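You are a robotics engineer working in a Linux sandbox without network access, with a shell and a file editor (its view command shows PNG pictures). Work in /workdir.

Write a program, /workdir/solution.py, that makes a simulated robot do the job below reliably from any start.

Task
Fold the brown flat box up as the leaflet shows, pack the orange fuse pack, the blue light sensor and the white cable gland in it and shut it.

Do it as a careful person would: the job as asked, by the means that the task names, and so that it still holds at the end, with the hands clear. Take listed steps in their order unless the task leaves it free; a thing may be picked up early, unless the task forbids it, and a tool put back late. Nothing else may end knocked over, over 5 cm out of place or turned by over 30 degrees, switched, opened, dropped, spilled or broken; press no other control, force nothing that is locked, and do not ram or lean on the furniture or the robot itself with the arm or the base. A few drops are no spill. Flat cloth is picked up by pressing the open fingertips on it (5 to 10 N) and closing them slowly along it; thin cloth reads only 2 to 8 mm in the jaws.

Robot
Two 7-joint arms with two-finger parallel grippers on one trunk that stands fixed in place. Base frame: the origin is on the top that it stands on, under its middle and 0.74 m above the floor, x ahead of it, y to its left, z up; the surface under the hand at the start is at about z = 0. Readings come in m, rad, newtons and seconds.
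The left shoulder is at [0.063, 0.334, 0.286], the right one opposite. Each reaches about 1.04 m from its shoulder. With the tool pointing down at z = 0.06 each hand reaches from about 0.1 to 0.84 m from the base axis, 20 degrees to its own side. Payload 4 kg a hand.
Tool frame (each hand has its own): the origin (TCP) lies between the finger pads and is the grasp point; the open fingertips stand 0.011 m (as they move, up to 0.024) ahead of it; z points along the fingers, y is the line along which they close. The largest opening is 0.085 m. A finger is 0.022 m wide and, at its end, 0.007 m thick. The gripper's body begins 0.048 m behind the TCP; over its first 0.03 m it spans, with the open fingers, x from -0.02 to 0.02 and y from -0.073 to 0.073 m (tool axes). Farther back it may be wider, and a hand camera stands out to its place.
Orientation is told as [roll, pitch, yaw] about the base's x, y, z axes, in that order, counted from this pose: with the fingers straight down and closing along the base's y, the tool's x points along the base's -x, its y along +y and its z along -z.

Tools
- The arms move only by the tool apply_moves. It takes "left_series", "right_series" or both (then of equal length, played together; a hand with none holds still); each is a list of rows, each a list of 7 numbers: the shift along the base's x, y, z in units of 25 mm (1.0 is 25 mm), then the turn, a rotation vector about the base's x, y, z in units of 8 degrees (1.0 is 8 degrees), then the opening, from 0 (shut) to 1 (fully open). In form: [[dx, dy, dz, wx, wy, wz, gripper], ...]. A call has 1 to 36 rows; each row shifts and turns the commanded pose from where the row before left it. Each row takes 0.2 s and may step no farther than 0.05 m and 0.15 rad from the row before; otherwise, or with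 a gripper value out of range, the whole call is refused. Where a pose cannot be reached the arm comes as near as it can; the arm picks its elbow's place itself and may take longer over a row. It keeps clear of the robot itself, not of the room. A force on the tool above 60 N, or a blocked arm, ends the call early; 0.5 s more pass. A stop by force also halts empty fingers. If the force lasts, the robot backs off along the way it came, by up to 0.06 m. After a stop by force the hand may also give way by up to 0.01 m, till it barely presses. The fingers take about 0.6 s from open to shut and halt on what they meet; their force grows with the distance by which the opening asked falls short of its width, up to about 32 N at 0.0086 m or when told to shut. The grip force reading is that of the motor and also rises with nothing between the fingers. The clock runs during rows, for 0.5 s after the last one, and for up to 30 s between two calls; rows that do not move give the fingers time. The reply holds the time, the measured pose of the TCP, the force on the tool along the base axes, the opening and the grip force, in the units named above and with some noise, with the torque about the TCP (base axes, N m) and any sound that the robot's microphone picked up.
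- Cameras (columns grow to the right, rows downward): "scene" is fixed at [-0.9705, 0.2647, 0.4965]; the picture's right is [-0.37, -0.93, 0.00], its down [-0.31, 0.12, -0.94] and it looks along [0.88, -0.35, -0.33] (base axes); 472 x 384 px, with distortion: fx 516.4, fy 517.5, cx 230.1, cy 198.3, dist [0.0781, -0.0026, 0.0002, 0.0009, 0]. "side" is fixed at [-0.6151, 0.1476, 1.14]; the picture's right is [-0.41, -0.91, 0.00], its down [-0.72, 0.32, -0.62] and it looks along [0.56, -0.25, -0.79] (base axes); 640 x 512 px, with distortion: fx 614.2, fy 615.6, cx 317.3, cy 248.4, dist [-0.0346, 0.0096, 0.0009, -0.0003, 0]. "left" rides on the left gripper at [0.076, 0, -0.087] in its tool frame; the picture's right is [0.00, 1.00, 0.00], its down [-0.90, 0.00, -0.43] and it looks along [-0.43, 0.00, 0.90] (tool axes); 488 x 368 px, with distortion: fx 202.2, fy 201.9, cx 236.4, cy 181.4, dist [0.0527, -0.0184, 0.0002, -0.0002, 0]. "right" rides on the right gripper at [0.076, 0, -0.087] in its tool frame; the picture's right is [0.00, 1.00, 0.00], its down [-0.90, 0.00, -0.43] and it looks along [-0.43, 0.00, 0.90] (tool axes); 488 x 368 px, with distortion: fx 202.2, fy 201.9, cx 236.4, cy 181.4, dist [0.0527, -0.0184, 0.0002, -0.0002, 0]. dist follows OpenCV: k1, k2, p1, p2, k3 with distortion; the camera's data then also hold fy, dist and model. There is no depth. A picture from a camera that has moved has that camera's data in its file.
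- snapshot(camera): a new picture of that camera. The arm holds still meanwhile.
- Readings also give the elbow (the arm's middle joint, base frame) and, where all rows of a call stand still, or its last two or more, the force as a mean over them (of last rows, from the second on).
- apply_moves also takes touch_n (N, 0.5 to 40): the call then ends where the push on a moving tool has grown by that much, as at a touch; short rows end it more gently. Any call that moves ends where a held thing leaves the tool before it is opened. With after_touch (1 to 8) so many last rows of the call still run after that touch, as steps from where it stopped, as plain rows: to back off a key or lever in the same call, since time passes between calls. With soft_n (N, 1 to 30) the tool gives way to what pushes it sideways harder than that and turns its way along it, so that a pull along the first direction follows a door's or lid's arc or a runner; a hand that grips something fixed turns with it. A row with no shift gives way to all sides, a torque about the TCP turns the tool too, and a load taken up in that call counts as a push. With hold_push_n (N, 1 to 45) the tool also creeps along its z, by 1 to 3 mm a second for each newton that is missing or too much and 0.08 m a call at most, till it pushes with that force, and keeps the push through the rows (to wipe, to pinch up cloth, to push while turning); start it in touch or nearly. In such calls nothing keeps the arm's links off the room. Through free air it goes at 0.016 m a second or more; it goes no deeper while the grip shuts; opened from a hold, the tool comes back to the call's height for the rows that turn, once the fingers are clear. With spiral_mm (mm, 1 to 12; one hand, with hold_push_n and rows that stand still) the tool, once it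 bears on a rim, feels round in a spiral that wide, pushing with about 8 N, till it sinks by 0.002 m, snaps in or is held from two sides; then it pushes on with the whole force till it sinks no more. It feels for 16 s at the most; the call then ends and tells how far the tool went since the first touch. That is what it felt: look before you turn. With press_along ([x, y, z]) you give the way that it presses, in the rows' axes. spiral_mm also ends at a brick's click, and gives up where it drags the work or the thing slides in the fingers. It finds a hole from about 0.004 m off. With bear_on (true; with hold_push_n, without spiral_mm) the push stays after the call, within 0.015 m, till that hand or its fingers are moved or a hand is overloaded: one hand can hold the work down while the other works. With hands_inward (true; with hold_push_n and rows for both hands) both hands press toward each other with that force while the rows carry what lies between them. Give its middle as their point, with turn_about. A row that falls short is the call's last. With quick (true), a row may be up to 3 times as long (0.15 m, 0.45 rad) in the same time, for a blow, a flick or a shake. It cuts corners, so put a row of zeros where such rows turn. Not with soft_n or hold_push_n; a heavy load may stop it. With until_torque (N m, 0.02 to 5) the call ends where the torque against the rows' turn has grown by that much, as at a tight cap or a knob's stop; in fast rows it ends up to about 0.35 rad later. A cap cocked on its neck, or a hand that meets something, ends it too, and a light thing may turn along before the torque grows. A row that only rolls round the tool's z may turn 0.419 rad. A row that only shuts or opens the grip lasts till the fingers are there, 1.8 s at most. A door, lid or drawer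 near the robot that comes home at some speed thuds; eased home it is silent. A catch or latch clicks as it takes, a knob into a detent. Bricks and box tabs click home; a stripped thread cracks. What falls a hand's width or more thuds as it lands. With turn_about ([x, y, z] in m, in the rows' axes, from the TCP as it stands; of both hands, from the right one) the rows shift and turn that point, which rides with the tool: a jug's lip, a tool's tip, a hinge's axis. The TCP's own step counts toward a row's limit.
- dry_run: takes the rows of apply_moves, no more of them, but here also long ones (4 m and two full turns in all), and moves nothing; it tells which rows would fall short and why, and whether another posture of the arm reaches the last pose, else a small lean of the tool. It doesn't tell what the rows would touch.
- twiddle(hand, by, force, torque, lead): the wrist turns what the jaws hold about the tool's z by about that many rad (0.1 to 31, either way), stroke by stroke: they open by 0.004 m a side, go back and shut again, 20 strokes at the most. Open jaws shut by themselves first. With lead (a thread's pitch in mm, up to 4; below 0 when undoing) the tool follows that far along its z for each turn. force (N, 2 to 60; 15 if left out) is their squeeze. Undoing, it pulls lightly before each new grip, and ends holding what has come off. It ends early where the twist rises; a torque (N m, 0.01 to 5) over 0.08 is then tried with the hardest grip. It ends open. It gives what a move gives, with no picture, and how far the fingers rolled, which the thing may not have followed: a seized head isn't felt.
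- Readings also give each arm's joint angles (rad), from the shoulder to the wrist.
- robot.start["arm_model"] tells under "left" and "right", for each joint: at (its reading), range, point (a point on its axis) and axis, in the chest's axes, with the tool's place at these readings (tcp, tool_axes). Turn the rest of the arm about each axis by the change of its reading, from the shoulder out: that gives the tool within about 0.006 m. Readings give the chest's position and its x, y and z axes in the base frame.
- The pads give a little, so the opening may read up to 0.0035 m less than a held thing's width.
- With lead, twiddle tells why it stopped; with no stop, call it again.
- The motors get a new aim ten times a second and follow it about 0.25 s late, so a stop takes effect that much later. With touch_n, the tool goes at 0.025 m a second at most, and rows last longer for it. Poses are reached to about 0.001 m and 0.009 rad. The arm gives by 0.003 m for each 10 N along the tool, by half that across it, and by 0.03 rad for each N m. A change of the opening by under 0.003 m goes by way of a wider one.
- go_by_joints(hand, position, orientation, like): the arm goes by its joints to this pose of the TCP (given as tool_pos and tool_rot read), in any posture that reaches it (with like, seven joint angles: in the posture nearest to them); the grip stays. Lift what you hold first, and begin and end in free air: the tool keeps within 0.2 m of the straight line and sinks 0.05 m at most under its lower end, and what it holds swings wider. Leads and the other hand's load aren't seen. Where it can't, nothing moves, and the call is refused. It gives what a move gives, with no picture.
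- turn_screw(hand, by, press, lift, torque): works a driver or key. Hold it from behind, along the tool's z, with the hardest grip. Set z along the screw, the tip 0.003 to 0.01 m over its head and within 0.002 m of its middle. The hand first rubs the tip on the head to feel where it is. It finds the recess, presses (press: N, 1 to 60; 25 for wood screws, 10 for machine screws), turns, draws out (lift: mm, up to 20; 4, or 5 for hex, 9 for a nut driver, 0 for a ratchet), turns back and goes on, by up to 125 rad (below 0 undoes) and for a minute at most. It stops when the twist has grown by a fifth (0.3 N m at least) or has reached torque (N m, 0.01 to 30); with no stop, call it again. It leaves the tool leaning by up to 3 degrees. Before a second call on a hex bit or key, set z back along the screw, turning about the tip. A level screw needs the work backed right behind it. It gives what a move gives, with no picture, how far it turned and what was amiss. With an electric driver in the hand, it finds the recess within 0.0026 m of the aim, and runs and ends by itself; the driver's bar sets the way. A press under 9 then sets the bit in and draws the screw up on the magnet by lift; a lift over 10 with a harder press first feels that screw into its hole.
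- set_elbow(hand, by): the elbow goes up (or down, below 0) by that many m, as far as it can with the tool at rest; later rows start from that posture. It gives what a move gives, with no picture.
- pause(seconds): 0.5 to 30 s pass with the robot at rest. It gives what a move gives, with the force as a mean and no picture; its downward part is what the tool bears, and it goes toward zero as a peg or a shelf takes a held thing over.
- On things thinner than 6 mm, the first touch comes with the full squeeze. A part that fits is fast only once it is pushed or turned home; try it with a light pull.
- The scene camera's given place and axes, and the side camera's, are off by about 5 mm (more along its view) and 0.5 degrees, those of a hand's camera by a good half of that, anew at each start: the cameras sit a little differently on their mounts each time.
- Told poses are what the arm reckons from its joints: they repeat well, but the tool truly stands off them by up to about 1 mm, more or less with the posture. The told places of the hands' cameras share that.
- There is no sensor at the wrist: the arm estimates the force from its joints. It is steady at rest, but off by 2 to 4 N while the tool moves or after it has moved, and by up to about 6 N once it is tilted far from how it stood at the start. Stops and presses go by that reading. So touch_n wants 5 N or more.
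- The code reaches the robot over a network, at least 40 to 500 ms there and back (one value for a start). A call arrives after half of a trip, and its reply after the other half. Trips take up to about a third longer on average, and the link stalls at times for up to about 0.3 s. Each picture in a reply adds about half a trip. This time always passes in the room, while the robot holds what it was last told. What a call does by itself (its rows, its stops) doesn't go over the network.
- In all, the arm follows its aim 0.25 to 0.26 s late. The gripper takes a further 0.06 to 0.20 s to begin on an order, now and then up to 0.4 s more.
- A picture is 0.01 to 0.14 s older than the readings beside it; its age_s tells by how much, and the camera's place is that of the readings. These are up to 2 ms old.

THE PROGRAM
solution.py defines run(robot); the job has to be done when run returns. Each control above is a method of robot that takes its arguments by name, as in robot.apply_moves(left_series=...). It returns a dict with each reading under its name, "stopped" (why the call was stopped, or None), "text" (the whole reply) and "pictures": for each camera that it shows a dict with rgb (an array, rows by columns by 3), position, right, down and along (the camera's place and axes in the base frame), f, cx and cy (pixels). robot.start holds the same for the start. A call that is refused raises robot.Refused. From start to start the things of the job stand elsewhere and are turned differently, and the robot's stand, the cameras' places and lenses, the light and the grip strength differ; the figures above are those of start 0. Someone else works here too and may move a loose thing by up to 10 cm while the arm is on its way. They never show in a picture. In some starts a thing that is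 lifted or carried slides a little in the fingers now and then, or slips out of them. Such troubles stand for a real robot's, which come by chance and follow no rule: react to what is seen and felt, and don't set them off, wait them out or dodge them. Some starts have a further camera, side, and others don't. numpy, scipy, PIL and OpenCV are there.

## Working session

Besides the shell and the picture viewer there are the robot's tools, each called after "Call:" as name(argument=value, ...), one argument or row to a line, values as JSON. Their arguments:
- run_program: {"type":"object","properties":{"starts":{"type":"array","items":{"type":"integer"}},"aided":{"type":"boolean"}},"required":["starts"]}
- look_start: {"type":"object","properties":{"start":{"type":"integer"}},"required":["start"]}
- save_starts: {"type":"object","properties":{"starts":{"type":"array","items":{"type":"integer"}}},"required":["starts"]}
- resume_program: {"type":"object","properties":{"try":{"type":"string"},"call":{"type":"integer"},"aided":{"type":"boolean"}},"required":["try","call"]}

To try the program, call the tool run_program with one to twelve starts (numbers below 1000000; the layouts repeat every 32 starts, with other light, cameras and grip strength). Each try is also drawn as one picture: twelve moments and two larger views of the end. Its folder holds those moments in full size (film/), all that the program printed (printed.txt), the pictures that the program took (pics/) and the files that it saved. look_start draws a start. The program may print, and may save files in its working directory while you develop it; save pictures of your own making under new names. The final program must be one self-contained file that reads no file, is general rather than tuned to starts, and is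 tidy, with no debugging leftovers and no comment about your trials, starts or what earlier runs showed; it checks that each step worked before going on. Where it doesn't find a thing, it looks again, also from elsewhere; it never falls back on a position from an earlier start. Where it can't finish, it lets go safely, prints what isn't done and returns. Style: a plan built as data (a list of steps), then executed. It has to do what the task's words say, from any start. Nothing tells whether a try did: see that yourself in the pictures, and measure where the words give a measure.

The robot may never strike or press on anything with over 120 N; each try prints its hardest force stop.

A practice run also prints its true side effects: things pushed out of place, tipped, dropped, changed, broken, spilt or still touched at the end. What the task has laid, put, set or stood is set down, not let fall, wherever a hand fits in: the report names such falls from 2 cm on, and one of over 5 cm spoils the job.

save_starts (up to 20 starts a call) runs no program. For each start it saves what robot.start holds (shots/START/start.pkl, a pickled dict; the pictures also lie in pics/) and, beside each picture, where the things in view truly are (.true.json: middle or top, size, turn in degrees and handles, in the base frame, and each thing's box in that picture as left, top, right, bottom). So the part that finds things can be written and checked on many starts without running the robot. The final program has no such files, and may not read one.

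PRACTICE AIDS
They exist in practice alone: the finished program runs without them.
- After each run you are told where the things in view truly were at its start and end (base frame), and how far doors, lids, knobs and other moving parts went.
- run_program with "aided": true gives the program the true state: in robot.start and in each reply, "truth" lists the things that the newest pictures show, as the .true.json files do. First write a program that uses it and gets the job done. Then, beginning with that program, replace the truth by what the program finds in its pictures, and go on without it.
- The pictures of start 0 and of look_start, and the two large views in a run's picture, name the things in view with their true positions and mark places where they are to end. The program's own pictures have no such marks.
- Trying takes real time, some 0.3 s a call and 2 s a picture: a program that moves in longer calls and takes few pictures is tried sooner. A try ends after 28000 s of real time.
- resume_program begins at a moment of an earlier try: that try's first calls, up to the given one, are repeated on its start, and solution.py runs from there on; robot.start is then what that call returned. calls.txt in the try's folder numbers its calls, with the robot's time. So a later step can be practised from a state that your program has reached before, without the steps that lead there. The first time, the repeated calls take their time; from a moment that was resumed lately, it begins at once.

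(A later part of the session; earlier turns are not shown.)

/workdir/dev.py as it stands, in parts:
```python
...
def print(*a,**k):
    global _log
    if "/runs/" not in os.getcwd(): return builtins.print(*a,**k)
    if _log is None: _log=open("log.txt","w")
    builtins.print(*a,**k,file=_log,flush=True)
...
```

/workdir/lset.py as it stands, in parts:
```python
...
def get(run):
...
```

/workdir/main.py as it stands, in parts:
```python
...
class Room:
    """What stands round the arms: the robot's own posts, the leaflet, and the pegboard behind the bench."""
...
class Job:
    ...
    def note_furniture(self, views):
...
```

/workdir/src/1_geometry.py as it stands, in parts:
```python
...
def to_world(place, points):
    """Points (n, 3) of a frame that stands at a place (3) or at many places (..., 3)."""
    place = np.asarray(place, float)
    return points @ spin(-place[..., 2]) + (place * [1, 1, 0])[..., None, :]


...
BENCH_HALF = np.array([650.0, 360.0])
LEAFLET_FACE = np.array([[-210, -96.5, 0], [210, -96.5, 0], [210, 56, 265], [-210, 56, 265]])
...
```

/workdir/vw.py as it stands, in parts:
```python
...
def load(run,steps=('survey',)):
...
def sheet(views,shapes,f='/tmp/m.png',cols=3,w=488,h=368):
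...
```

```bash
cd /workdir && cat vw.py; cat lset.py; cat l3.py; python3 -c "
import pickle,numpy as np
np.set_printoptions(precision=0,suppress=True)
R=pickle.load(open('rooms.pkl','rb'))
for k in sorted(R): print(k,R[k]['box'],R[k]['leaflet'],R[k]['bench'])
"; grep -E "leaflet err" runs/071_*/log.txt | cut -c1-150
```

```text
"""rebuild views of a dev run"""
import pickle,json,glob,os,main
from main import *
from PIL import Image
ROOMS=pickle.load(open('/workdir/rooms.pkl','rb'))
def load(run,steps=('survey',)):
    rec=pickle.load(open(f'/workdir/runs/{run}/views.pkl','rb'))
    pics={}
    for f in glob.glob(f'/workdir/runs/{run}/pics/*.json'):
        if 'true' in f: continue
        d=json.load(open(f)); pics.setdefault((f.split('_')[-1][:-5],tuple(d['position']),tuple(d['along'])),[]).append(f[:-5]+'.png')
    job=Job.__new__(Job); job.room=Room(); job.cameras={}; job.arms=Arms.__new__(Arms); out=[]; used={}
    for r in rec:
        p=dict(r['picture']); key=(r['name'],tuple(p['position']),tuple(p['along']))
        fs=sorted(pics[key]); k=used[key]=used.get(key,-1)+1
        if steps and r['step'] not in steps: continue
        p['rgb']=np.array(Image.open(fs[min(k,len(fs)-1)]).convert('RGB'))
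        if r['name'] not in job.cameras: job.cameras[r['name']]=Camera(r['name'],p)
        job.arms.readings=r['readings']; job.arms.carrying=r['carrying']
        v=job.view(r['name'],p); v.rec=r; out.append(v)
    return out
def sheet(views,shapes,f='/tmp/m.png',cols=3,w=488,h=368):
    o=Image.new('RGB',(w*cols,h*((len(views)+cols-1)//cols)))
    for i,v in enumerate(views):
        im=(v.rgb-4).clip(0,255).astype(np.uint8).copy()
        for pts,c in shapes:
            P=np.vstack([np.linspace(a,b,12) for a,b in zip(pts,np.roll(pts,-1,0))]); q=v.project(P)
            for a,b in zip(q,q[1:]):
                if abs(a).max()<2000 and abs(b).max()<2000: cv2.line(im,tuple(a.astype(int).tolist()),tuple(b.astype(int).tolist()),c,1)
        o.paste(Image.fromarray(im).resize((w,h)),(w*(i%cols),h*(i//cols)))
    o.save(f)
from vw import *
import sys
def runs():
    out=[]
    for run in sorted(os.listdir('runs')):
        f=f'runs/{run}/views.pkl'
        if os.path.exists(f):
            rec=pickle.load(open(f,'rb'))
            if sum(r['step']=='survey' for r in rec)>=7: out.append(run)
    return out
def get(run):
    if run=='069_start86':
        rec=pickle.load(open('runs/070_start86/views.pkl','rb'))
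        files=['000_scene','000_right','000_left','000_side','008_left','011_left','015_right','018_right','019_scene','020_side']
        job=Job.__new__(Job); job.room=Room(); job.cameras={}; job.arms=Arms.__new__(Arms); job.arms.carrying=False; V=[]
        for r,f in zip(rec,files):
            p=json.load(open(f'runs/{run}/pics/{f}.json')); p['rgb']=np.array(Image.open(f'runs/{run}/pics/{f}.png').convert('RGB'))
            if r['name'] not in job.cameras: job.cameras[r['name']]=Camera(r['name'],p)
            job.arms.readings=r['readings']; V.append(job.view(r['name'],p)); V[-1].rec=r
    else: V=load(run)
    A=[v for v in V if v.rec['call']==0]; B=[v for v in V if v.rec['call']>0]
    k=max(i for i,v in enumerate(B) if not v.camera.on_hand and i<8); B=B[:k+1]
    return A,B,ROOMS[int(run.split('start')[1].split('_')[0])%32]
if __name__=='__main__':
    np.set_printoptions(precision=0,suppress=True); C={}
    for run in runs()+['069_start86']:
        try: A,B,R=get(run)
        except Exception as e: print(run,'skip',repr(e)); continue
        p0=find_blank(A); p0=R['box'] if p0 is None else p0
        l0=find_leaflet(A,p0)
        for v in B: v.ignore_leaflet(l0)
        p=fit_box(B,R['box'],{},calibrate=True).place
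        l1=find_leaflet(B,p)
        C[run]=dict(p0=p0,p=p,mounts={v.rec['name']:v.camera.mount for v in A})
        e=lambda l: None if l is None else np.r_[to_local(R['leaflet'],l*[1,1,0])[:2],wrap(l[2]-R['leaflet'][2])]
        print(run,len(A),len(B),e(l0),e(l1),flush=True)
    pickle.dump(C,open('lset.pkl','wb'))
from lset import *
np.set_printoptions(precision=0,suppress=True)
C=pickle.load(open('lset.pkl','rb')); done=set()
for run in reversed(list(C)):
    s=run.split('start')[1]
    if s in done and s!='86': continue
    done.add(s); A,B,R=get(run); job=Job.__new__(Job); job.room=Room()
    e=lambda l,k: np.r_[to_local(R[k],l*[1,1,0])[:2],wrap(l[2]-R[k][2])]
    job.place=C[run]['p0']; job.note_furniture(A); a=e(job.room.leaflet,'leaflet'),e(job.room.bench,'bench')
    for v in A: v.camera.mount=C[run]['mounts'][v.rec['name']]
    job.place=C[run]['p']; job.note_furniture(A+B)
    print(run,*a,'|',e(job.room.leaflet,'leaflet'),e(job.room.bench,'bench'),flush=True)
0 [ 148. -138.   80.] [390.  96. -47.] [ 267. -115.  -46.]
1 [ 217. -406.   42.] [ 585. -146.  -40.] [ 351. -209.  -44.]
2 [ 296. -373.   41.] [411. -49. -38.] [ 360. -209.  -44.]
3 [ 320. -283.   70.] [451. -13. -32.] [ 293. -131.  -44.]
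4 [ 288. -399.   79.] [490. -80. -62.] [ 355. -205.  -45.]
5 [ 10. 155.   8.] [328. 309. -89.] [206. 202. -90.]
6 [ 279. -376.   56.] [ 568. -181.  -55.] [ 350. -203.  -44.]
7 [ 243. -381.   59.] [ 442. -132.  -50.] [ 364. -212.  -45.]
8 [ 162. -143. -178.] [-199. -256.   78.] [ -59. -230. -270.]
9 [ 224. -262.   44.] [395. -26. -54.] [ 288. -137.  -45.]
10 [ 282. -382.   72.] [362. -50. -39.] [ 350. -217.  -46.]
11 [ 241. -388.   28.] [363. -30. -25.] [ 385. -226.  -45.]
12 [ 301. -373.   25.] [504. -78. -39.] [ 353. -205.  -45.]
13 [ 191. -212.   44.] [285.  82. -38.] [212. -64. -46.]
14 [ 325. -393.   43.] [ 510. -116.  -39.] [ 356. -200.  -45.]
15 [ 283. -359.   57.] [468. -79. -35.] [ 353. -199.  -45.]
16 [ 358. -433.   69.] [ 494. -124.  -36.] [ 353. -212.  -45.]
17 [ 277. -357.   64.] [ 543. -109.  -45.] [ 354. -199.  -45.]
18 [ 279. -381.   70.] [532. -89. -43.] [ 362. -205.  -45.]
19 [ 252. -280.   43.] [354.  36. -26.] [ 296. -134.  -46.]
20 [ 291. -391.   18.] [497. -92. -59.] [ 362. -203.  -45.]
21 [ 184.  -15. -177.] [-198.  -15.   88.] [  32. -142.   90.]
22 [ 212. -179. -179.] [-231. -142.   87.] [  -6. -210.   90.]
23 [ 320. -384.   59.] [391. -58. -47.] [ 356. -202.  -45.]
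24 [ 283. -349.   24.] [ 546. -141.  -56.] [ 363. -195.  -45.]
25 [ 390. -370.   49.] [ 569. -180.  -44.] [ 389. -223.  -45.]
26 [ 259. -377.   24.] [ 568. -107.  -49.] [ 357. -200.  -45.]
27 [ 363. -410.   51.] [ 474. -121.  -49.] [ 346. -201.  -44.]
28 [ 246. -407.   59.] [429. -75. -35.] [ 355. -201.  -44.]
29 [ 284. -350.   59.] [420.  15. -35.] [ 285. -133.  -44.]
30 [ 225. -394.   50.] [313.  29. -51.] [ 294. -135.  -44.]
31 [ 274. -140.  171.] [-186.  -36.   85.] [  36. -170.   89.]
runs/071_start101/log.txt:  leaflet err [19.  -3.  -0.5] bench err [-10.8   0.    0. ]
runs/071_start101/log.txt:  leaflet err [ 0.5  3.9 -0.5] bench err [2.7 0.  0. ]
runs/071_start104/log.txt:  leaflet err [  9.  -13.   -0.2] bench err [ -2.7 -23.4  -0.3]
runs/071_start104/log.txt:  leaflet err [-5.  -0.2 -0.1] bench err [ -0.7 -15.5  -0.2]
runs/071_start117/log.txt:  leaflet err [ 25.5 -11.5  -2.2] bench err [ 6.  -3.9 -0.2]
runs/071_start117/log.txt:  leaflet err [ 24.8 -22.8  -2.2] bench err [ 5.3  0.1 -0.2]
runs/071_start118/log.txt:  leaflet err [-9.5 30.5 -0. ] bench err [-4.4 58.7  1. ]
runs/071_start118/log.txt:  leaflet err [ 4.4 19.4  0.9] bench err [-4.1 16.1 -0.1]
runs/071_start127/log.txt:  leaflet err [1.  2.  0.1] bench err [  0.5 -28.2   0.6]
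runs/071_start127/log.txt:  leaflet err [ 1.3  3.2 -0.7] bench err [ 5.9 19.7  0.8]
runs/071_start133/log.txt:  leaflet err [ 3.  -0.5 -0. ] bench err [ 3. -4. -0.]
runs/071_start133/log.txt:  leaflet err [1.8 3.3 0.3] bench err [ 3.2 -4.5 -0.2]
runs/071_start136/log.txt:  leaflet err [-14.5  -8.5   0.8] bench err [ -7.7 -33.3  -1.3]
runs/071_start136/log.txt:  leaflet err [-1.8  1.1  0.6] bench err [  0.1 -24.   -0. ]
runs/071_start149/log.txt:  leaflet err [483.  713.5 -86.8] bench err [268.1 330.3 -57.8]
runs/071_start149/log.txt:  leaflet err [379.9 708.6 -87.9] bench err [265.2 320.7 -58.9]
runs/071_start150/log.txt:  leaflet err [-0.5 -3.5  0.7] bench err [-6.5  3.7  0.2]
runs/071_start150/log.txt:  leaflet err [ 5.1 17.4  0.7] bench err [-7.7  8.3 -0.3]
runs/071_start159/log.txt:  leaflet err [ 4.5 -5.5  0.2] bench err [ 8.5 79.7  0.7]
runs/071_start159/log.txt:  leaflet err [ 0.4  3.4 -0. ] bench err [ 6.3 19.5  1.5]
runs/071_start89/log.txt:  leaflet err [-2.  -1.  -0.1] bench err [-30.3  22.1  -0.1]
runs/071_start89/log.txt:  leaflet err [-0.7  0.3 -0.4] bench err [-26.4  15.9  -0.4]
runs/071_start90/log.txt:  leaflet err [2.  7.  0.6] bench err [ 0.5 -5.5  0.1]
runs/071_start90/log.txt:  leaflet err [ 1.8 -0.5 -0.1] bench err [ 1.6 -5.7 -0.1]
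```

```bash
cd /workdir && cat src/3_vision.py
```

```text
# ---------------------------------------------------------------- seeing

class Camera:
    """What is learnt about one camera: its colour cast and how it really sits on its mount."""

    def __init__(self, name, picture):
        self.on_hand = name in HANDS
        self.mount = np.zeros(6)
        self.mount_doubt = np.repeat([3.0, 0.3] if self.on_hand else [6.0, 0.5], 3)
        rgb = picture["rgb"] + 4.0
        warmth, bright = np.log(rgb[..., 0] / rgb[..., 2]), rgb.mean(2)
        self.cast = np.median(warmth[(bright > 50) & (bright < 200) & (np.abs(warmth) < 0.27)])


class View:
    """A picture with its geometry, its colours and the places in it that the robot may cover."""

    def __init__(self, camera, picture, robot_balls):
        self.camera = camera
        self.told = 1000 * np.array(picture["position"]), np.array([picture[k] for k in ("right", "down", "along")])
        self.focal = np.array([picture["f"], picture.get("fy", picture["f"])])
        self.centre = np.array([picture["cx"], picture["cy"]])
        self.dist = np.array(picture.get("dist", np.zeros(5)), float)
        self.rgb = picture["rgb"].astype(np.float32) + 4
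        soft = cv2.GaussianBlur(self.rgb, (0, 0), 0.7)
        self.warmth = np.log(soft[..., 0] / soft[..., 2]) - np.float32(camera.cast)
        self.shade = np.log(soft.mean(2))
        self.robot = self.mask(*robot_balls)
        self.clear = (~self.robot).astype(np.float32)
        brown = np.clip((self.warmth - 0.24) / 0.1, -1, 1) * ((self.warmth < 0.95) & (soft[..., 0] > 24))
        self.card = self.brown = np.where(self.robot, 0, brown).astype(np.float32)

    def frame(self):
        origin, axes = self.told
        mount = self.camera.mount
        return origin + mount[:3] @ axes, cv2.Rodrigues(np.radians(mount[3:]))[0] @ axes

    def project(self, points):
        """Pixels of points; those behind the camera come out far off the picture."""
        origin, axes = self.frame()
        seen = (points - origin) @ axes.T
        x, y = np.moveaxis(seen[..., :2] / np.maximum(seen[..., 2:], 1e-3), -1, 0)
        k1, k2, p1, p2, k3 = self.dist
        r2 = np.minimum(x * x + y * y, 3)
        gain = 1 + r2 * (k1 + r2 * (k2 + r2 * k3))
        bent = np.stack([x * gain + p2 * r2 + 2 * x * (p1 * y + p2 * x) * (r2 < 3),
                         y * gain + p1 * r2 + 2 * y * (p1 * y + p2 * x) * (r2 < 3)], -1)
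        return np.clip(np.where(seen[..., 2:] > 1e-3, bent * self.focal + self.centre, -9000), -9000, 9000)

    def rays(self, pixels):
        flat = ((pixels - self.centre) / self.focal).reshape(-1, 1, 2)
        xy = cv2.undistortPoints(flat, np.eye(3), self.dist)[:, 0]
        return unit(np.c_[xy, np.ones(len(xy))]) @ self.frame()[1]

    def on_level(self, pixels, height):
        """Where pixels' rays meet a level plane."""
        origin, rays = self.frame()[0], self.rays(pixels)
        return origin + rays * (height - origin[2]) / np.minimum(rays[:, 2:], -1e-6)

    def read(self, image, pixels):
        """Values of an image at pixels (..., 2), zero outside it."""
        flat = pixels.reshape(-1, 2).astype(np.float32)
        rows = np.pad(flat, ((0, 1024 - len(flat) % 1024), (0, 0))).reshape(-1, 1024, 2)
        values = cv2.remap(image, rows, None, cv2.INTER_LINEAR).reshape(-1, *image.shape[2:])
        return values[:len(flat)].reshape(pixels.shape[:-1] + image.shape[2:])

    def hull(self, points):
        """The pixels that a convex body covers."""
        origin, axes = self.frame()
        points = np.vstack([points, *[np.linspace(a, b, 9) for a, b in itertools.combinations(points, 2)]])
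        points = points[(points - origin) @ axes[2] > 10]
        image = np.zeros(self.shade.shape, np.uint8)
        if len(points) > 2:
            cv2.fillConvexPoly(image, cv2.convexHull(self.project(points).astype(np.int32)), 1)
        return image > 0

    def mask(self, centres, radii):
        """The pixels that balls cover, but for the balls that hold the camera itself."""
        rows, columns = (np.arange(0.5, size, 2) for size in self.shade.shape)
        ways = centres - self.frame()[0]
        clear = norm(ways) > 1.3 * radii
        tangents = np.sqrt(norm(ways[clear]) ** 2 - radii[clear] ** 2)
        covered = (self.rays(grid(rows, columns)[:, ::-1]) @ ways[clear].T > tangents).any(1)
        return cv2.resize(covered.reshape(len(rows), -1).astype(np.uint8), self.shade.shape[::-1]) > 0

    def ignore_leaflet(self, place):
        """The drawings on the leaflet are as brown as the box."""
        self.leaflet = np.zeros_like(self.robot)
        if place is not None:
            self.leaflet = self.hull(to_world(place, (LEAFLET - [0, 0, 130]) * 1.06 + [0, 0, 130]))
        self.card = np.where(self.leaflet, np.minimum(self.brown, 0), self.brown)


def climb(score, start, steps, rounds=4, reach=2):
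    """Pattern search round a start for the highest score, with ever smaller steps."""
    moves = grid(*[np.arange(-reach, reach + 1)] * len(start)) * steps
    for k in range(rounds):
        tried = start + moves / 2 ** k
        values = score(tried)
        start = tried[np.argmax(values)]
    return start, values.max()


def find_blank(views):
    """The place of the flat blank, by matching its shape with the brown that lies on the bench."""
    cell, half = 6.0, 1080
    axis = np.arange(-half, half + 1, cell)
    ground = grid(axis, axis, [CARD]).reshape(len(axis), len(axis), 3)
    brown = sum(view.read(view.card, view.project(ground)) for view in views).clip(-1, 1)
    shape = np.zeros((121, 121), np.uint8)
    for panel in PANELS.values():
        cv2.fillConvexPoly(shape, np.round(panel.corners[:, 1::-1] / cell + 60).astype(np.int32), 1)
    shape = cv2.morphologyEx(shape, cv2.MORPH_CLOSE, np.ones((3, 3)))
    pattern = (2.0 * shape - cv2.dilate(shape, np.ones((11, 11)))).astype(np.float32)
    best = (-np.inf,)
    for yaw in np.arange(0, 360, 4.0):
        turned = cv2.warpAffine(pattern, cv2.getRotationMatrix2D((60, 60), yaw, 1), pattern.shape)
        _, value, _, (j, i) = cv2.minMaxLoc(cv2.filter2D(brown, -1, turned, borderType=cv2.BORDER_CONSTANT))
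        best = max(best, (value / np.abs(pattern).sum(), axis[i], axis[j], wrap(yaw)))
    return np.array(best[1:]) if best[0] > 0.3 else None


def find_leaflet(views, box):
    """The place of the leaflet's stand, by its bright face against what is round it."""
    middle = LEAFLET_FACE.mean(0)
    edge, ways = rim(LEAFLET_FACE, 45)
    out = np.cross(ways, unit(np.cross(*np.diff(LEAFLET_FACE[:3], axis=0))))
    inner = middle + (edge - middle) * np.resize([0.35, 0.7, 0.88], len(edge))[:, None]
    papers = []
    for view in views:
        level = np.median(view.shade[(view.shade > np.log(50)) & (np.abs(view.warmth) < 0.2)])
        paper = np.maximum(np.clip((view.shade - level - 0.28) / 0.1, -1, 1), view.brown) * view.clear
        for name in PANELS:
            paper[view.hull(to_world(box, PANELS[name].corners))] = -0.5
        papers.append(cv2.GaussianBlur(paper.astype(np.float32), (0, 0), 2))

    def fronts(view, places):
        return ((view.frame()[0][:2] - places[:, :2]) * spin(places[:, 2])[:, :2, 1]).sum(1) < 0.5 * view.frame()[0][2]

    def filled(places):
        probes = to_world(places, np.vstack([inner, edge + 35 * out]))
        weights = np.repeat([1, -0.7], len(edge)) / len(edge)
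        return sum(view.read(paper, view.project(probes)) @ weights * fronts(view, places)
                   for view, paper in zip(views, papers) if not view.camera.on_hand)

    def outlined(places):
        total = 0
        for view in views:
            a, b = (view.project(to_world(places, edge + k * out)) for k in (-5, 7))
            step = np.clip(view.read(view.shade, a) - view.read(view.shade, b), -0.4, 0.4)
            total = total + (step * view.read(view.clear, a) * view.read(view.clear, b)).mean(1) * fronts(view, places)
        return total + 0.2 * filled(places)

    spots = grid(np.arange(-720, 721, 40), np.arange(-720, 721, 40)) + box[:2]
    spots = spots[(norm(spots - box[:2]) > 220) & (norm(spots - box[:2]) < 720)]
    away = np.degrees(np.arctan2(*(spots - box[:2]).T[::-1])) - 90
    places = np.vstack([np.c_[spots, away + offset] for offset in np.arange(-72, 73, 12)])
    starts = [climb(filled, place, [15, 15, 5], 2)[0] for place in places[np.argsort(-filled(places))[:6]]]
    place, _ = max((climb(outlined, start, [8, 8, 2.5]) for start in starts), key=lambda found: found[1])
    near = place + grid(np.arange(-126, 127, 9), np.arange(-54, 55, 9), np.arange(-12, 13, 3)) @ spin(-place[2])
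    place, value = climb(outlined, near[np.argmax(outlined(near))], [4, 4, 1.5], 3)
    return place if value > 0.15 else None


def find_bench(views, leaflet, standing):
    """The place of the bench top, from its edges; its back, with the pegboard, lies behind the leaflet."""
    def contrast(yaw, axis, offsets, span):
        line = grid(offsets, span, [0])[:, [axis, 1 - axis, 2]].reshape(len(offsets), -1, 3) @ spin(-yaw)
        total = 0
        for view in views:
            a, b = (view.project(line + k * spin(yaw)[:, axis]) for k in (-6, 6))
            usable = (view.clear * ~view.leaflet * (view.card < 0)).astype(np.float32)
            step = np.clip(view.read(view.shade, a) - view.read(view.shade, b), -0.2, 0.2)
            total = total + (step * (np.minimum(view.read(usable, a), view.read(usable, b)) > 0.99)).mean(1)
        return total

    def middle(yaw, axis, span):
        on = to_local((0, 0, yaw), standing)[:, axis]
        half = BENCH_HALF[axis]
        offsets = np.arange(on.max() - half - 10, on.min() + half + 11, 4.0)
        if not len(offsets):
            return -np.inf, 0
        value = contrast(yaw, axis, offsets + half, span) - contrast(yaw, axis, offsets - half, span)
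        return value.max(), offsets[np.argmax(value)]

    def across(yaw):
        on = to_local((0, 0, yaw), standing)[:, 0]
        return (*middle(yaw, 1, np.linspace(on.min() - 80, on.max() + 250, 60)), yaw)

    yaw = max(across(leaflet[2] + k) for k in np.arange(-30, 31, 1.5))[2]
    _, y, yaw = max(across(yaw + k) for k in np.arange(-1, 1.1, 0.5))
    value, x = middle(yaw, 0, np.linspace(y - 330, y + 330, 50))
    return np.r_[spin(yaw)[:2, :2] @ [x, y], yaw] if np.isfinite(value) else None


def outline_matches(view, frames, reach):
    """Points on the box's outline against the background, and where the picture shows that outline."""
    origin = view.frame()[0]
    rows = []
    for i, (name, panel) in enumerate(PANELS.items()):
        R, t = frames[name]
        points = panel.rim @ R.T + t
        pixels = view.project(points)
        along = unit(view.project(points + np.cross(panel.outward, Z) @ R.T) - pixels)
        normal = along[:, ::-1] * [1, -1]
        normal *= np.sign(((view.project(points + panel.outward @ R.T) - pixels) * normal).sum(1))[:, None]
        face = np.sign(((view.project(points + R[:, 2]) - pixels) * normal).sum(1))
        flat = panel.rim + np.outer(face, Z) * CARD / 2
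        rows.append(np.c_[np.full(len(flat), i), flat, view.project(flat @ R.T + t), normal, panel.on_hinge])
    rows = np.vstack(rows)
    rows = rows[view.read(view.clear, rows[:, 4:6]) > 0.99]
    for k in (2, 5):
        if len(rows):
            rows = rows[cast(origin, view.rays(rows[:, 4:6] + k * rows[:, 6:8]), frames)[0] < 0]
    if not len(rows):
        return rows, 0
    shifts = np.arange(-reach - 3, reach + 4)
    profile = view.read(view.card, rows[:, None, 4:6] + shifts[:, None] * rows[:, None, 6:8])
    drop = (profile[:, :-6] + profile[:, 1:-5] - profile[:, 5:-1] - profile[:, 6:]) / 4
    best = np.argmax(drop - 0.01 * np.abs(shifts[3:-3]), 1)
    known = (np.abs(profile) > 0).mean(1) > 0.9
    found = drop[np.arange(len(rows)), best] > 0.7
    rows, shift = rows[found], shifts[3:-3][best[found]].astype(float)
    for _ in range(2 * bool(len(rows))):
        line = rows[:, None, 4:6] + (shift[:, None] + np.linspace(-2.5, 2.5, 11))[..., None] * rows[:, None, 6:8]
        colours = view.read(view.rgb, line)
        contrast = colours[:, :1] - colours[:, -1:]
        share = ((colours - colours[:, -1:]) * contrast).sum(2) / ((contrast ** 2).sum(2) + 1)
        shift += np.clip(0.5 * share.clip(0, 1).sum(1) - 2.75, -1.5, 1.5)
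    rows[:, 4:6] += shift[:, None] * rows[:, 6:8]
    return rows, (known | found).sum()


class Fit(NamedTuple):
    """The box's place, how many points and what share of its outline were found there, and the doubt in mm."""
    place: np.ndarray
    found: int
    share: float
    doubt: float


def fit_box(views, place, angles, calibrate=False):
    """Fits the box's place, its folded hinges and, if asked, the cameras' mounts to its outline."""
    cameras = list({id(view.camera): view.camera for view in views}.values()) if calibrate else []
    prior = np.r_[place, list(angles.values()), np.zeros(6 * len(cameras))]
    doubt = np.concatenate([[40, 40, 15], np.full(len(angles), 5.0), *[camera.mount_doubt for camera in cameras]])
    state = np.concatenate([prior[:3 + len(angles)], *[camera.mount for camera in cameras]])

    def apply(values):
        for camera, mount in zip(cameras, values[3 + len(angles):].reshape(-1, 6)):
            camera.mount = mount
        return fold(dict(zip(angles, values[3:])), values[:3])

    def misses(values, matches):
        frames = apply(values).values()
        R, t = (np.array(column) for column in zip(*frames))
        out = []
        for view, (rows, _) in zip(views, matches):
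            i = rows[:, 0].astype(int)
            pixels = view.project(np.einsum("nij,nj->ni", R[i], rows[:, 1:4]) + t[i])
            out.append(((pixels - rows[:, 4:6]) * rows[:, 6:8]).sum(1))
        return np.concatenate(out)

    for reach, slack in ((12, 5), (9, 3), (6, 1.5), (4, 1), (3, 0.8)):
        matches = [outline_matches(view, apply(state), reach) for view in views]
        trust = np.concatenate([np.where(rows[:, 8] > 0, 0.3, 1) * (1 if view.camera.on_hand else 0.15)
                                for view, (rows, _) in zip(views, matches)]) / 4
        miss = misses(state, matches)
        slope = np.array([misses(state + step, matches) - miss for step in 0.01 * np.eye(len(state))]).T / 0.01
        move = np.zeros(len(state))
        for _ in range(3):
            weight = trust / (1 + ((miss + slope @ move) / slack) ** 2)
            stiffness = slope.T @ (weight[:, None] * slope) + np.diag(doubt ** -2.0)
            move = np.linalg.solve(stiffness, (prior - state) / doubt ** 2 - slope.T @ (weight * miss))
        state = state + move
    found = (np.abs(misses(state, matches)) < 2).sum()
    spread = np.sqrt(np.diag(np.linalg.inv(stiffness))[:3]) * [1, 1, 3]
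    return Fit(state[:3], found, found / max(20, sum(count for _, count in matches)), spread.max())


def seek_box(views, place, angles):
    """The likeliest place of the box within a good hand's width of where it was."""
    frames, inside = fold(angles), card_points(angles)[::3]
    around = grid(np.arange(-200, 201, 16), np.arange(-240, 381, 16), [0])
    near = norm(around[:, None, :2] - inside[None, :, :2]).min(1)
    around = around[near < 60]
    probes = []
    for view in views:
        origin = to_local(place, view.frame()[0])
        bare = around[cast(origin, unit(around - origin), frames)[0] < 0][::2]
        weights = np.r_[np.full(len(inside), 1 / len(inside)), np.full(len(bare), -1 / max(1, len(bare)))]
        probes.append((np.vstack([inside, bare]), weights))

    def score(places):
        return sum(view.read(view.card, view.project(to_world(places, points))) @ weights
                   for view, (points, weights) in zip(views, probes))

    places = place + grid(np.arange(-120, 121, 20), np.arange(-120, 121, 20), np.arange(-30, 31, 10))
    return climb(score, places[np.argmax(score(places))], [8, 8, 4], 3)[0]


def locate_box(views, place, angles):
    """Fits the box at the place where it was, or at one nearby that the pictures bear out much better."""
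    fit = fit_box(views, place, angles)
    if fit.share < 0.75 or fit.doubt > 1.5:
        other = fit_box(views, seek_box(views, place, angles), angles)
        if other.found > 1.2 * fit.found + 10 and other.share > fit.share - 0.05:
            return other
    return fit


def measure_hinges(views, place, angles, names):
    """The angles of some hinges that best explain the outline and the shading, and their lead over others."""
    moving = [n for n in PANELS if any(n in branch(name) for name in names)]
    coarse = grid(*[np.linspace(0, 126, 8 if len(names) > 1 else 22)] * len(names))
    swept = to_world(place, np.vstack([card_points({**angles, **dict(zip(names, tried))}, moving)[::5]
                                       for tried in grid(*[(0, 45, 90, 126)] * len(names))]))
    sights = []
    for view in views:
        corners = view.project(swept)
        low = np.maximum(corners.min(0) - 12, 0)
        high = np.minimum(corners.max(0) + 12, view.shade.shape[::-1])
        step = max(1.0, np.sqrt(np.prod(np.maximum(high - low, 0)) / 6000))
        pixels = grid(np.arange(low[0], high[0], step), np.arange(low[1], high[1], step))
        pixels = pixels[np.abs(view.read(view.card, pixels)) > 0.5]
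        if len(pixels):
            origin, rays = view.frame()[0], view.rays(pixels)
            behind = cast(origin, rays, fold(angles, place), [n for n in PANELS if n not in moving])
            brown, shade = view.read(view.card, pixels) > 0, view.read(view.shade, pixels)
            sights.append((origin, rays, *behind, brown, shade, step))

    def cost(tried):
        frames, total = fold({**angles, **dict(zip(names, tried))}, place), 0
        for origin, rays, behind, far, brown, shade, step in sights:
            label, depth = cast(origin, rays, frames, moving)
            label = np.where(depth < far, label, behind)
            both = brown & (label >= 0)
            mean = np.bincount(label[both], shade[both]) / np.maximum(np.bincount(label[both]), 1)
            uneven = np.minimum(((shade[both] - mean[label[both]]) / 0.35) ** 2, 1).sum()
            total += ((brown != (label >= 0)).sum() + 0.7 * uneven) * step ** 2
        return total

    def costs(tried):
        return np.array([cost(row) for row in tried])

    rough = costs(coarse)
    best, least = max((climb(lambda tried: -costs(tried), start, 9, 3, 1) for start in coarse[np.argsort(rough)[:3]]),
                      key=lambda found: found[1])
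    others = np.abs(np.cumsum(coarse - best, 1)[:, -2:]).max(1) > 25
    return dict(zip(names, best)), rough[others].min() + least


class Find(NamedTuple):
    place: np.ndarray
    doubt: float


def part_pixels(view, name):
    """The pixels that may belong to a part, and a measure by which it stands out from what is round it."""
    if "blue" in name:
        return (view.warmth < -0.3) & (view.shade > np.log(24)), -view.warmth
    if "orange" in name:
        return (view.warmth > 0.86) & (view.rgb[..., 0] > 48), view.warmth
    blue = cv2.GaussianBlur(view.rgb[..., 2], (0, 0), 0.7)
    ground = np.maximum(cv2.medianBlur(blue.clip(0, 255).astype(np.uint8), 61), 0.9 * np.median(blue[~view.robot]))
    white = (blue > 1.25 * ground) & (np.abs(view.warmth - 0.03) < 0.2)
    return white, np.log(blue) - np.minimum(view.warmth + 0.2, 0) * 9


def find_part(view, name):
    """The places at which a view shows something of a part's colour and size."""
    length, width, height = PARTS[name].size
    maybe, strength = part_pixels(view, name)
    maybe = cv2.morphologyEx((maybe & ~view.leaflet).astype(np.uint8), cv2.MORPH_CLOSE, np.ones((3, 3)))
    finds = []
    for contour in cv2.findContours(maybe, cv2.RETR_EXTERNAL, cv2.CHAIN_APPROX_NONE)[0]:
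        hull = cv2.convexHull(contour)
        pixels = hull[:, 0].astype(float)
        if cv2.contourArea(hull) < 20 or view.rays(pixels)[:, 2].max() > -0.35:
            continue
        blob = cv2.fillConvexPoly(np.zeros_like(maybe), hull, 1)
        ring = cv2.dilate(blob, np.ones((11, 11))) > cv2.dilate(blob, np.ones((5, 5)))
        blob = blob > 0
        hidden = view.robot[blob].mean()
        if np.percentile(strength[blob], 65) < np.percentile(strength[ring], 80) + 0.28 or hidden > 0.4:
            continue
        centre, sides, yaw = cv2.minAreaRect(view.on_level(pixels, height / 2)[:, :2].astype(np.float32))
        yaw += 90 * (sides[1] > sides[0])
        sight = to_local((*centre, yaw), view.frame()[0]) - Z * height / 2
        pixel = norm(sight) ** 2 / sight[2] / view.focal[0]
        smear = height * np.abs(sight[:2]) / sight[2]
        excess = np.array([max(sides), min(sides)]) + pixel - (length, width)
        slack = 0.2 * np.array([length, width]) + 3 + pixel
        whole = (pixels > 1).all() and (pixels < np.array(maybe.shape[::-1]) - 2).all()
        on_edge = [0, max(0, 0.8 * width - height)]
        if whole and (excess > -slack - on_edge).all() and (excess < smear.max() + slack).all():
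            doubt = pixel + 0.15 * norm(smear) + 0.3 * norm(excess - smear) + 20 * hidden
            finds.append(Find(np.array([*centre, yaw]), doubt))
    return finds
```

```bash
cd /workdir && cat > q1.py <<'E'
from lset import *
import sys
np.set_printoptions(precision=0,suppress=True)
run=sys.argv[1]
A,B,R=get(run)
job=Job.__new__(Job); job.room=Room(); job.place=R['box']; job.note_furniture(A+B)
print(job.room.leaflet,job.room.bench,R['leaflet'],R['bench'],[v.rec['name'] for v in A+B])
rect=lambda p: to_world(p,np.array([[-1,-1,0],[1,-1,0],[1,1,0],[-1,1,0]])*np.r_[BENCH_HALF,0])
sheet(A+B,[(to_world(job.room.leaflet,LEAFLET_FACE),(255,0,0)),(to_world(R['leaflet'],LEAFLET_FACE),(0,255,0)),(rect(job.room.bench),(255,0,255)),(rect(R['bench']),(0,255,255))],cols=3)
E
python3 q1.py 071_start149; grep -n "LEAFLET\|BENCH_HALF\|^POSTS\|^SHOULDER" src/1_geometry.py src/2_arms.py
```

```text
[181. 692.   0.] [303. 183.  31.] [-198.  -15.   88.] [  32. -142.   90.] ['scene', 'right', 'left', 'side', 'left', 'left', 'right', 'right', 'scene', 'side']
src/1_geometry.py:134:BENCH_HALF = np.array([650.0, 360.0])
src/1_geometry.py:135:LEAFLET_FACE = np.array([[-210, -96.5, 0], [210, -96.5, 0], [210, 56, 265], [-210, 56, 265]])
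src/1_geometry.py:136:LEAFLET = np.vstack([LEAFLET_FACE, [[-210, 96.5, 0], [210, 96.5, 0]]])
src/2_arms.py:8:SHOULDER = {"left": np.array([60, 330, 285.8]), "right": np.array([60, -330, 285.8])}
src/2_arms.py:16:POSTS = [(np.array(a, float), np.array(b, float), radius) for a, b, radius in [
```

View /tmp/m.png

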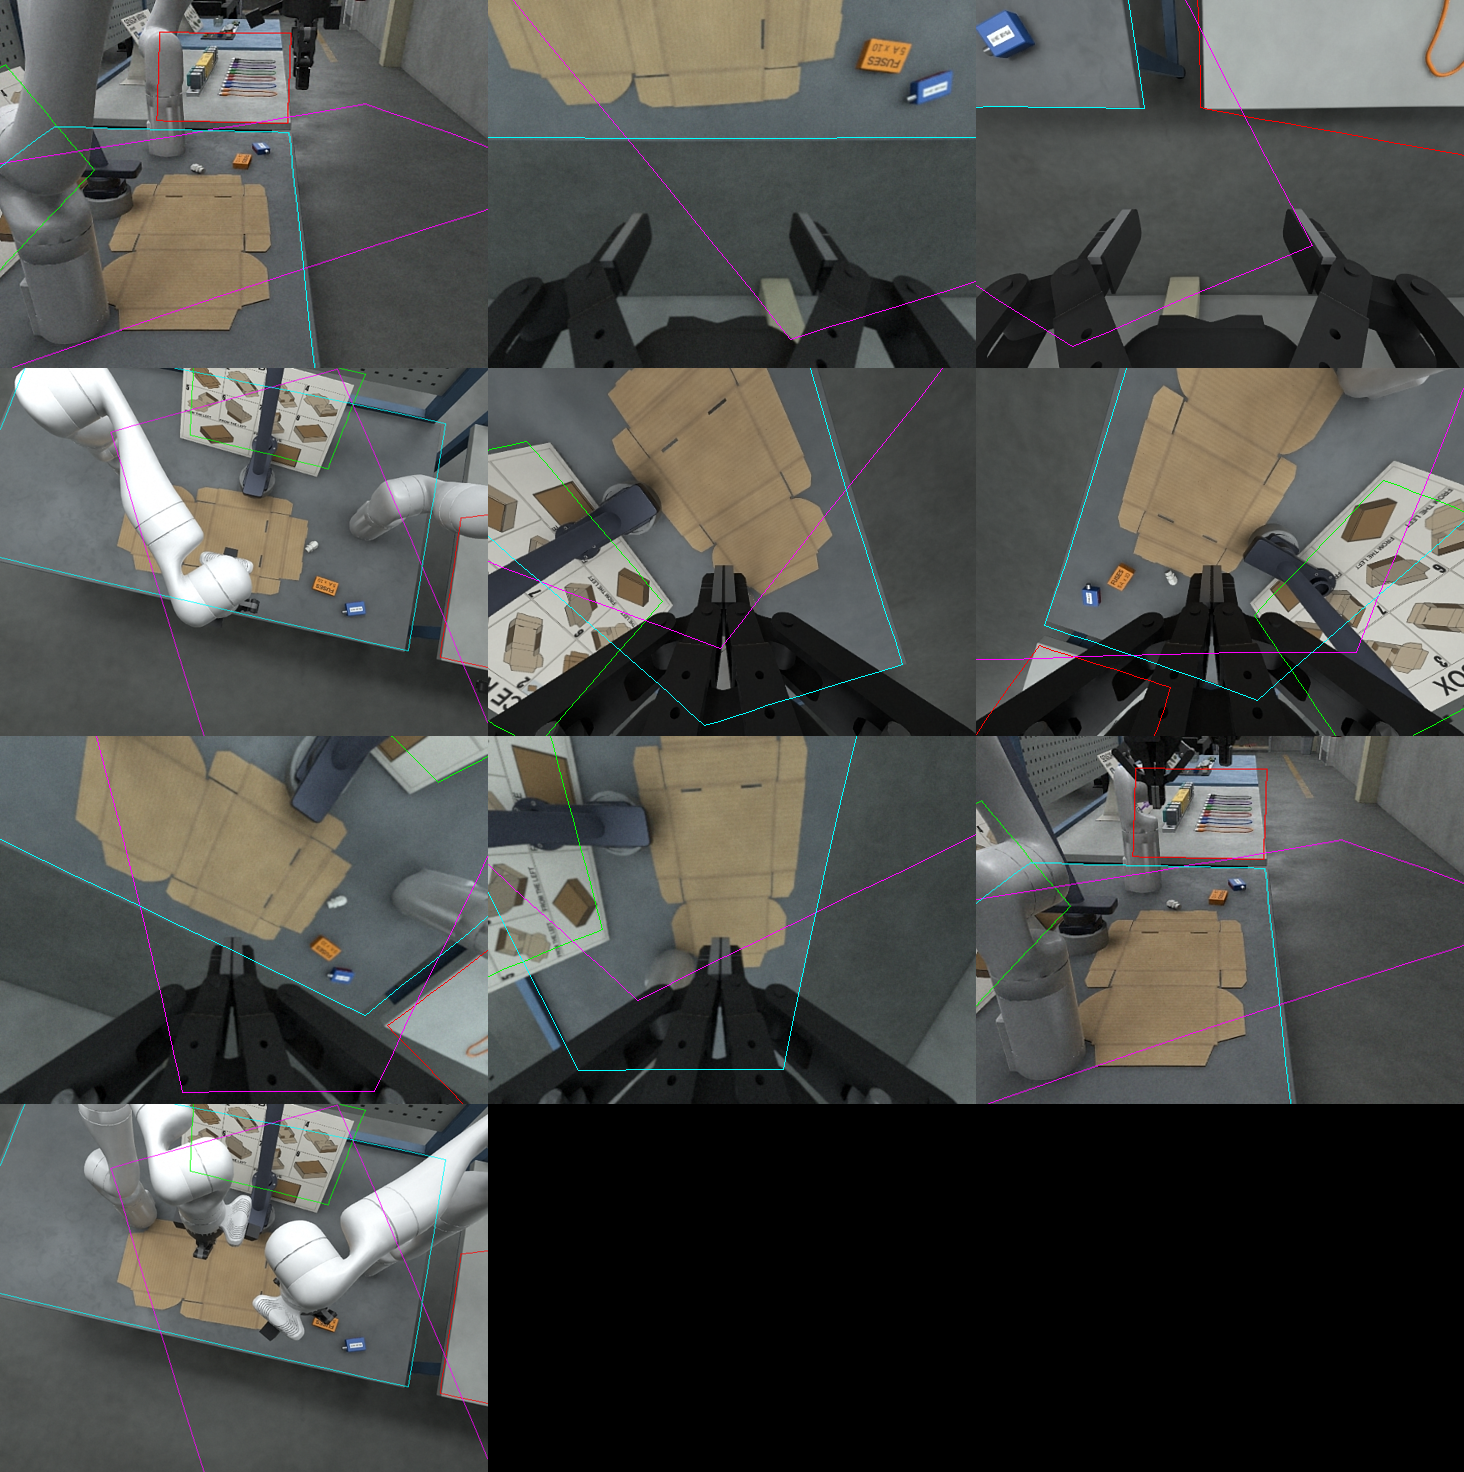

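```bash
cd /workdir && cat src/5_robot.py; cat src/8_plan.py; nproc; free -g
```

```text
# ---------------------------------------------------------------- driving the robot

FEELING = {"speed": 5, "touch_n": 12}
MOST_GIVE = 28.0
NOTCHES = 24


class Arms:
    """The calls that move the arms, with a record of where each hand is told to be."""

    def __init__(self, robot):
        self.robot, self.readings = robot, robot.start
        self.aim = {hand: self.pose(hand) for hand in HANDS}
        self.carrying, self.holder, self.clicks = False, None, 0

    def pose(self, hand):
        axes = Rotation.from_euler("xyz", self.readings[f"{hand}_tool_rot"]).as_matrix() @ TOOL_DOWN
        return Pose(1000 * np.array(self.readings[f"{hand}_tool_pos"]), axes,
                    min(OPEN, 1000 * self.readings[f"{hand}_gripper_width"]))

    def force(self, hand):
        return np.array(self.readings[f"{hand}_wrist_force"])

    def joints(self):
        return {hand: np.array(self.readings[f"{hand}_joint angles"]) for hand in HANDS}

    def balls(self, hand):
        return body_balls(hand, self.joints()[hand], self.pose(hand).opening)

    def call(self, control, **arguments):
        try:
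            self.readings = getattr(self.robot, control)(**arguments)
        except self.robot.Refused as refusal:
            raise Refusal(f"the robot refused: {refusal}") from None
        self.clicks += self.readings["text"].count("click")
        stop = self.readings["stopped"] or ("out of reach" in self.readings["text"] and "a pose was out of reach")
        if stop:
            self.take_stock()
        return stop

    def take_stock(self):
        """Takes the hands to be told to be where they are."""
        self.aim = {hand: self.pose(hand)._replace(opening=self.aim[hand].opening) for hand in HANDS}

    def pause(self, seconds):
        self.call("pause", seconds=seconds)

    def move(self, paths, speed, **options):
        """Takes hands through their poses, in step with each other, at so many mm a row."""
        ahead = [{**self.aim, **dict(zip(paths, poses))} for poses in zip(*paths.values())]
        restarts = 0
        while ahead:
            ahead = [row for a, b in zip([self.aim] + ahead, ahead) for row in self.split(a, b, speed)]
            rows = ahead[:36]
            series = {f"{hand}_series": [self.row(a[hand], b[hand]) for a, b in zip([self.aim] + rows, rows)]
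                      for hand in HANDS if hand in paths or restarts}
            stop = self.call("apply_moves", **series, **options)
            if not stop:
                self.aim, ahead = rows[-1], ahead[36:]
            elif "left the tool" in stop and not self.carrying and restarts < 6:
                ahead, restarts = ahead[int(re.search(r"row (\d+)", stop)[1]) - 1:], restarts + 1
                self.aim = {hand: self.aim[hand]._replace(opening=ahead[0][hand].opening) for hand in HANDS}
            else:
                raise Trouble(stop)

    @staticmethod
    def split(start, end, speed):
        turns = {hand: rotvec(end[hand].axes @ start[hand].axes.T) for hand in HANDS}
        count = int(np.ceil(max(1, *[max(norm(end[hand].point - start[hand].point) / speed, norm(turns[hand]) / 0.13)
                                     for hand in HANDS]) - 1e-6))
        return [{hand: Pose(start[hand].point + share * (end[hand].point - start[hand].point),
                            cv2.Rodrigues(share * turns[hand])[0] @ start[hand].axes,
                            start[hand].opening + share * (end[hand].opening - start[hand].opening))
                 for hand in HANDS} for share in np.arange(1, count) / count] + [end]

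    @staticmethod
    def row(start, end):
        """The opening goes by whole notches, since the gripper takes a smaller change by way of a wider opening."""
        return np.r_[(end.point - start.point) / 25, np.degrees(rotvec(end.axes @ start.axes.T)) / 8,
                     np.round(np.clip(end.opening / OPEN, 0, 1) * NOTCHES) / NOTCHES].tolist()

    def travel(self, hand, posture):
        """Goes by the joints to a posture, in hops that stay near their straight lines."""
        start, route = self.joints()[hand], [posture]
        while route:
            _, _, tcp, axes, _ = links(hand, np.linspace(start, route[0], 9))
            if norm(tcp - np.linspace(tcp[0], tcp[-1], 9)).max() > 120 or tcp[:, 2].min() < tcp[::8, 2].min() - 25:
                route.insert(0, (start + route[0]) / 2)
                continue
            start = route.pop(0)
            stop = self.call("go_by_joints", hand=hand, position=(tcp[-1] / 1000).tolist(), like=start.tolist(),
                             orientation=Rotation.from_matrix(axes[-1] @ TOOL_DOWN).as_euler("xyz").tolist())
            if stop:
                raise Trouble(stop)
            self.aim = {**self.aim, hand: Pose(tcp[-1], axes[-1], self.aim[hand].opening)}

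    def open_to(self, openings):
        paths = {hand: [self.aim[hand]._replace(opening=opening)] for hand, opening in openings.items()
                 if abs(opening - self.aim[hand].opening) > 0.5}
        if paths:
            self.move(paths, 10)

    def to_height(self, hand, height, **options):
        """Takes a hand's fingertips straight up or down to a height, as far as they will go."""
        with suppress(Trouble):
            self.move({hand: [self.aim[hand].shifted(Z * (height - tip_of(self.aim[hand])[2]))]}, 10, **options)

    def withdraw(self):
        """Sets down whatever is held and lifts the hands straight up, last the one that holds the box down."""
        carrying, self.carrying = self.carrying, False
        for hand in sorted(HANDS, key=lambda hand: hand == self.holder):
            if self.aim[hand].opening < self.pose(hand).opening - 3:
                if carrying:
                    self.to_height(hand, 6, touch_n=7)
                with suppress(Trouble):
                    self.open_to({hand: min(OPEN, self.pose(hand).opening + 16)})
            if tip_of(self.pose(hand))[2] < 105:
                self.to_height(hand, 125)
        self.take_stock()


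class Worker:
    """A hand at work in its chosen style, in a frame that stands at a place."""

    def __init__(self, arms, trial, place):
        self.arms, self.hand, self.style, self.place = arms, trial.hand, trial.style, place
        self.hover = trial.role.keys[0]
        self.bias = ORIGIN

    def poses(self, path):
        return [self.style.pose(*coordinates).at(self.place) for coordinates in path]

    def go(self, *path, speed=6, **options):
        self.arms.move({self.hand: self.poses(path)}, speed, **options)

    def feel(self, *path):
        """Goes through air that ought to be free, and stops if it is not."""
        self.go(*path, **FEELING)

    def opening(self):
        return self.arms.pose(self.hand).opening

    def tare(self):
        self.bias = self.arms.force(self.hand)

    def force(self):
        return self.arms.force(self.hand) - self.bias

    def give(self):
        """How far the hand stands off from where it is told to be."""
        return self.arms.pose(self.hand).point - self.arms.aim[self.hand].point

    def way(self, start, end):
        """The direction from one set of coordinates to another."""
        a, b = self.poses([start, end])
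        return unit(b.point - a.point)

    def press(self, newtons):
        """Bears straight down with a force, short of blocking a soft arm; the hand has to be in touch or nearly."""
        for _ in range(7):
            force, give = self.force(), self.give()[2]
            miss = Z * newtons - force
            if (miss[2] < 0.1 * newtons or give > MOST_GIVE - 2) and np.abs(miss[:2]).max() < 4 and miss[2] > -4:
                return
            softness = np.clip(give / force[2], 0.3, 1.1) if force[2] > 5 else 0.35
            step = -miss * [0.45, 0.45, 0] - Z * min(miss[2] * softness, MOST_GIVE - give)
            self.arms.move({self.hand: [self.arms.aim[self.hand].shifted(step * min(1, 14 / norm(step)))]}, 4)
        if self.force()[2] < 0.6 * newtons:
            raise Trouble("the hand finds nothing firm to press on")


def together(workers, paths, speed, **options):
    workers[0].arms.move({worker.hand: worker.poses(path) for worker, path in zip(workers, paths)}, speed, **options)


# ---------------------------------------------------------------- the plan

ATTEMPTS = 8


class Step(NamedTuple):
    """What to do and the hands' roles in it; it either folds hinges to (least, usual, most) degrees or packs a part."""
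    name: str
    roles: Callable
    act: Callable
    folds: dict = {}
    clicks: int = 0
    part: str = ""
    likely_done: bool = False

    def demand(self, job):
        return self.roles(job), {name: angles[1] for name, angles in self.folds.items()}

    def done(self, job):
        return self.part in job.packed if self.part else job.arms.clicks >= self.clicks and job.check(self.folds)


PLAN = [
    Step("fold the sides up", lambda job: edge_roles(96.5, 0, 51.5, ()),
         partial(fold_pair, panel="side", width=51.5, newtons=27, angle=166, radius=31),
         {"left side": (74, 87, 115), "right side": (74, 87, 115)}),
    *[Step(f"turn the {side} {end} ear in",
           lambda job, key=(side, end): ear_roles(*key, frozen(SIDES_UP), frozen(EARS_IN)),
           fold_ear, {f"{side} {end} ear": (72, 86, 120)}) for end in ("back", "front") for side in SIDES],
    Step("crease the front wall", lambda job: front_roles(False), curl_front,
         {"front wall": (38, 52, 80), "wall top": (42, 76, 130)}),
    Step("roll the inner wall in and lock its tabs", lambda job: front_roles(True), lock_front,
         {"front wall": (76, 90, 110)}, clicks=2),
    *[Step(f"see that the {side} back ear is still in", lambda job, key=(side, "back"): ear_roles(*key, frozen(TRAY)),
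           fold_ear, {f"{side} back ear": (74, 86, 120)}, likely_done=True) for side in SIDES],
    Step("fold the lid's wings", lambda job: edge_roles(92.2, 215, 43.8, frozen(TRAY)),
         partial(fold_pair, panel="wing", width=43.8, newtons=25, angle=168, radius=44),
         {"left wing": (82, 98, 135), "right wing": (82, 98, 135)}),
    Step("fold the lid's flap", lambda job: flap_roles(), fold_flap, {"flap": (44, 60, 115)}),
    Step("fold the back wall up", lambda job: back_wall_roles(), fold_back_wall, {"back wall": (24, 37, 90)}),
    *[Step(f"pack the {name}", partial(packing_roles, name=name), partial(pack, name=name), part=name)
      for name in PARTS],
    Step("shut the lid", lambda job: shutting_roles(), shut_lid, {"back wall": (78, 89, 105), "lid": (85, 93, 110)}),
]


def carry_out(job, steps):
    """Does the first of the steps and checks it, in several attempts if need be; tells whether it worked."""
    step = steps[0]
    job.room.dead_ends, job.shunned = [], []
    for attempt in range(ATTEMPTS):
        try:
            if step.likely_done and not attempt and step.done(job):
                return True
            try:
                demands = [coming.demand(job) for coming in [step, *[s for s in steps[1:] if not s.likely_done][:5]]]
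                job.settle(demands, move_anyway=attempt >= 2)
                step.act(job, demands[0][0])
            except Trouble as trouble:
                print(f"{step.name}: {trouble}")
                job.arms.withdraw()
            if step.done(job):
                return True
            print(f"{step.name}: not yet as it should be")
        except Trouble as trouble:
            print(f"{step.name}, while checking: {trouble}")
            job.arms.withdraw()
    return False


def run(robot):
    job, steps = Job(robot), list(PLAN)
    try:
        job.survey()
        while steps and carry_out(job, steps):
            print("done:", steps.pop(0).name)
    except Trouble as trouble:
        print(trouble)
    job.arms.withdraw()
    if steps:
        print("not done:", "; ".join(step.name for step in steps))
2
               total        used        free      shared  buff/cache   available
Mem:               3           0           3           0           0           3
Swap:              0           0           0
```

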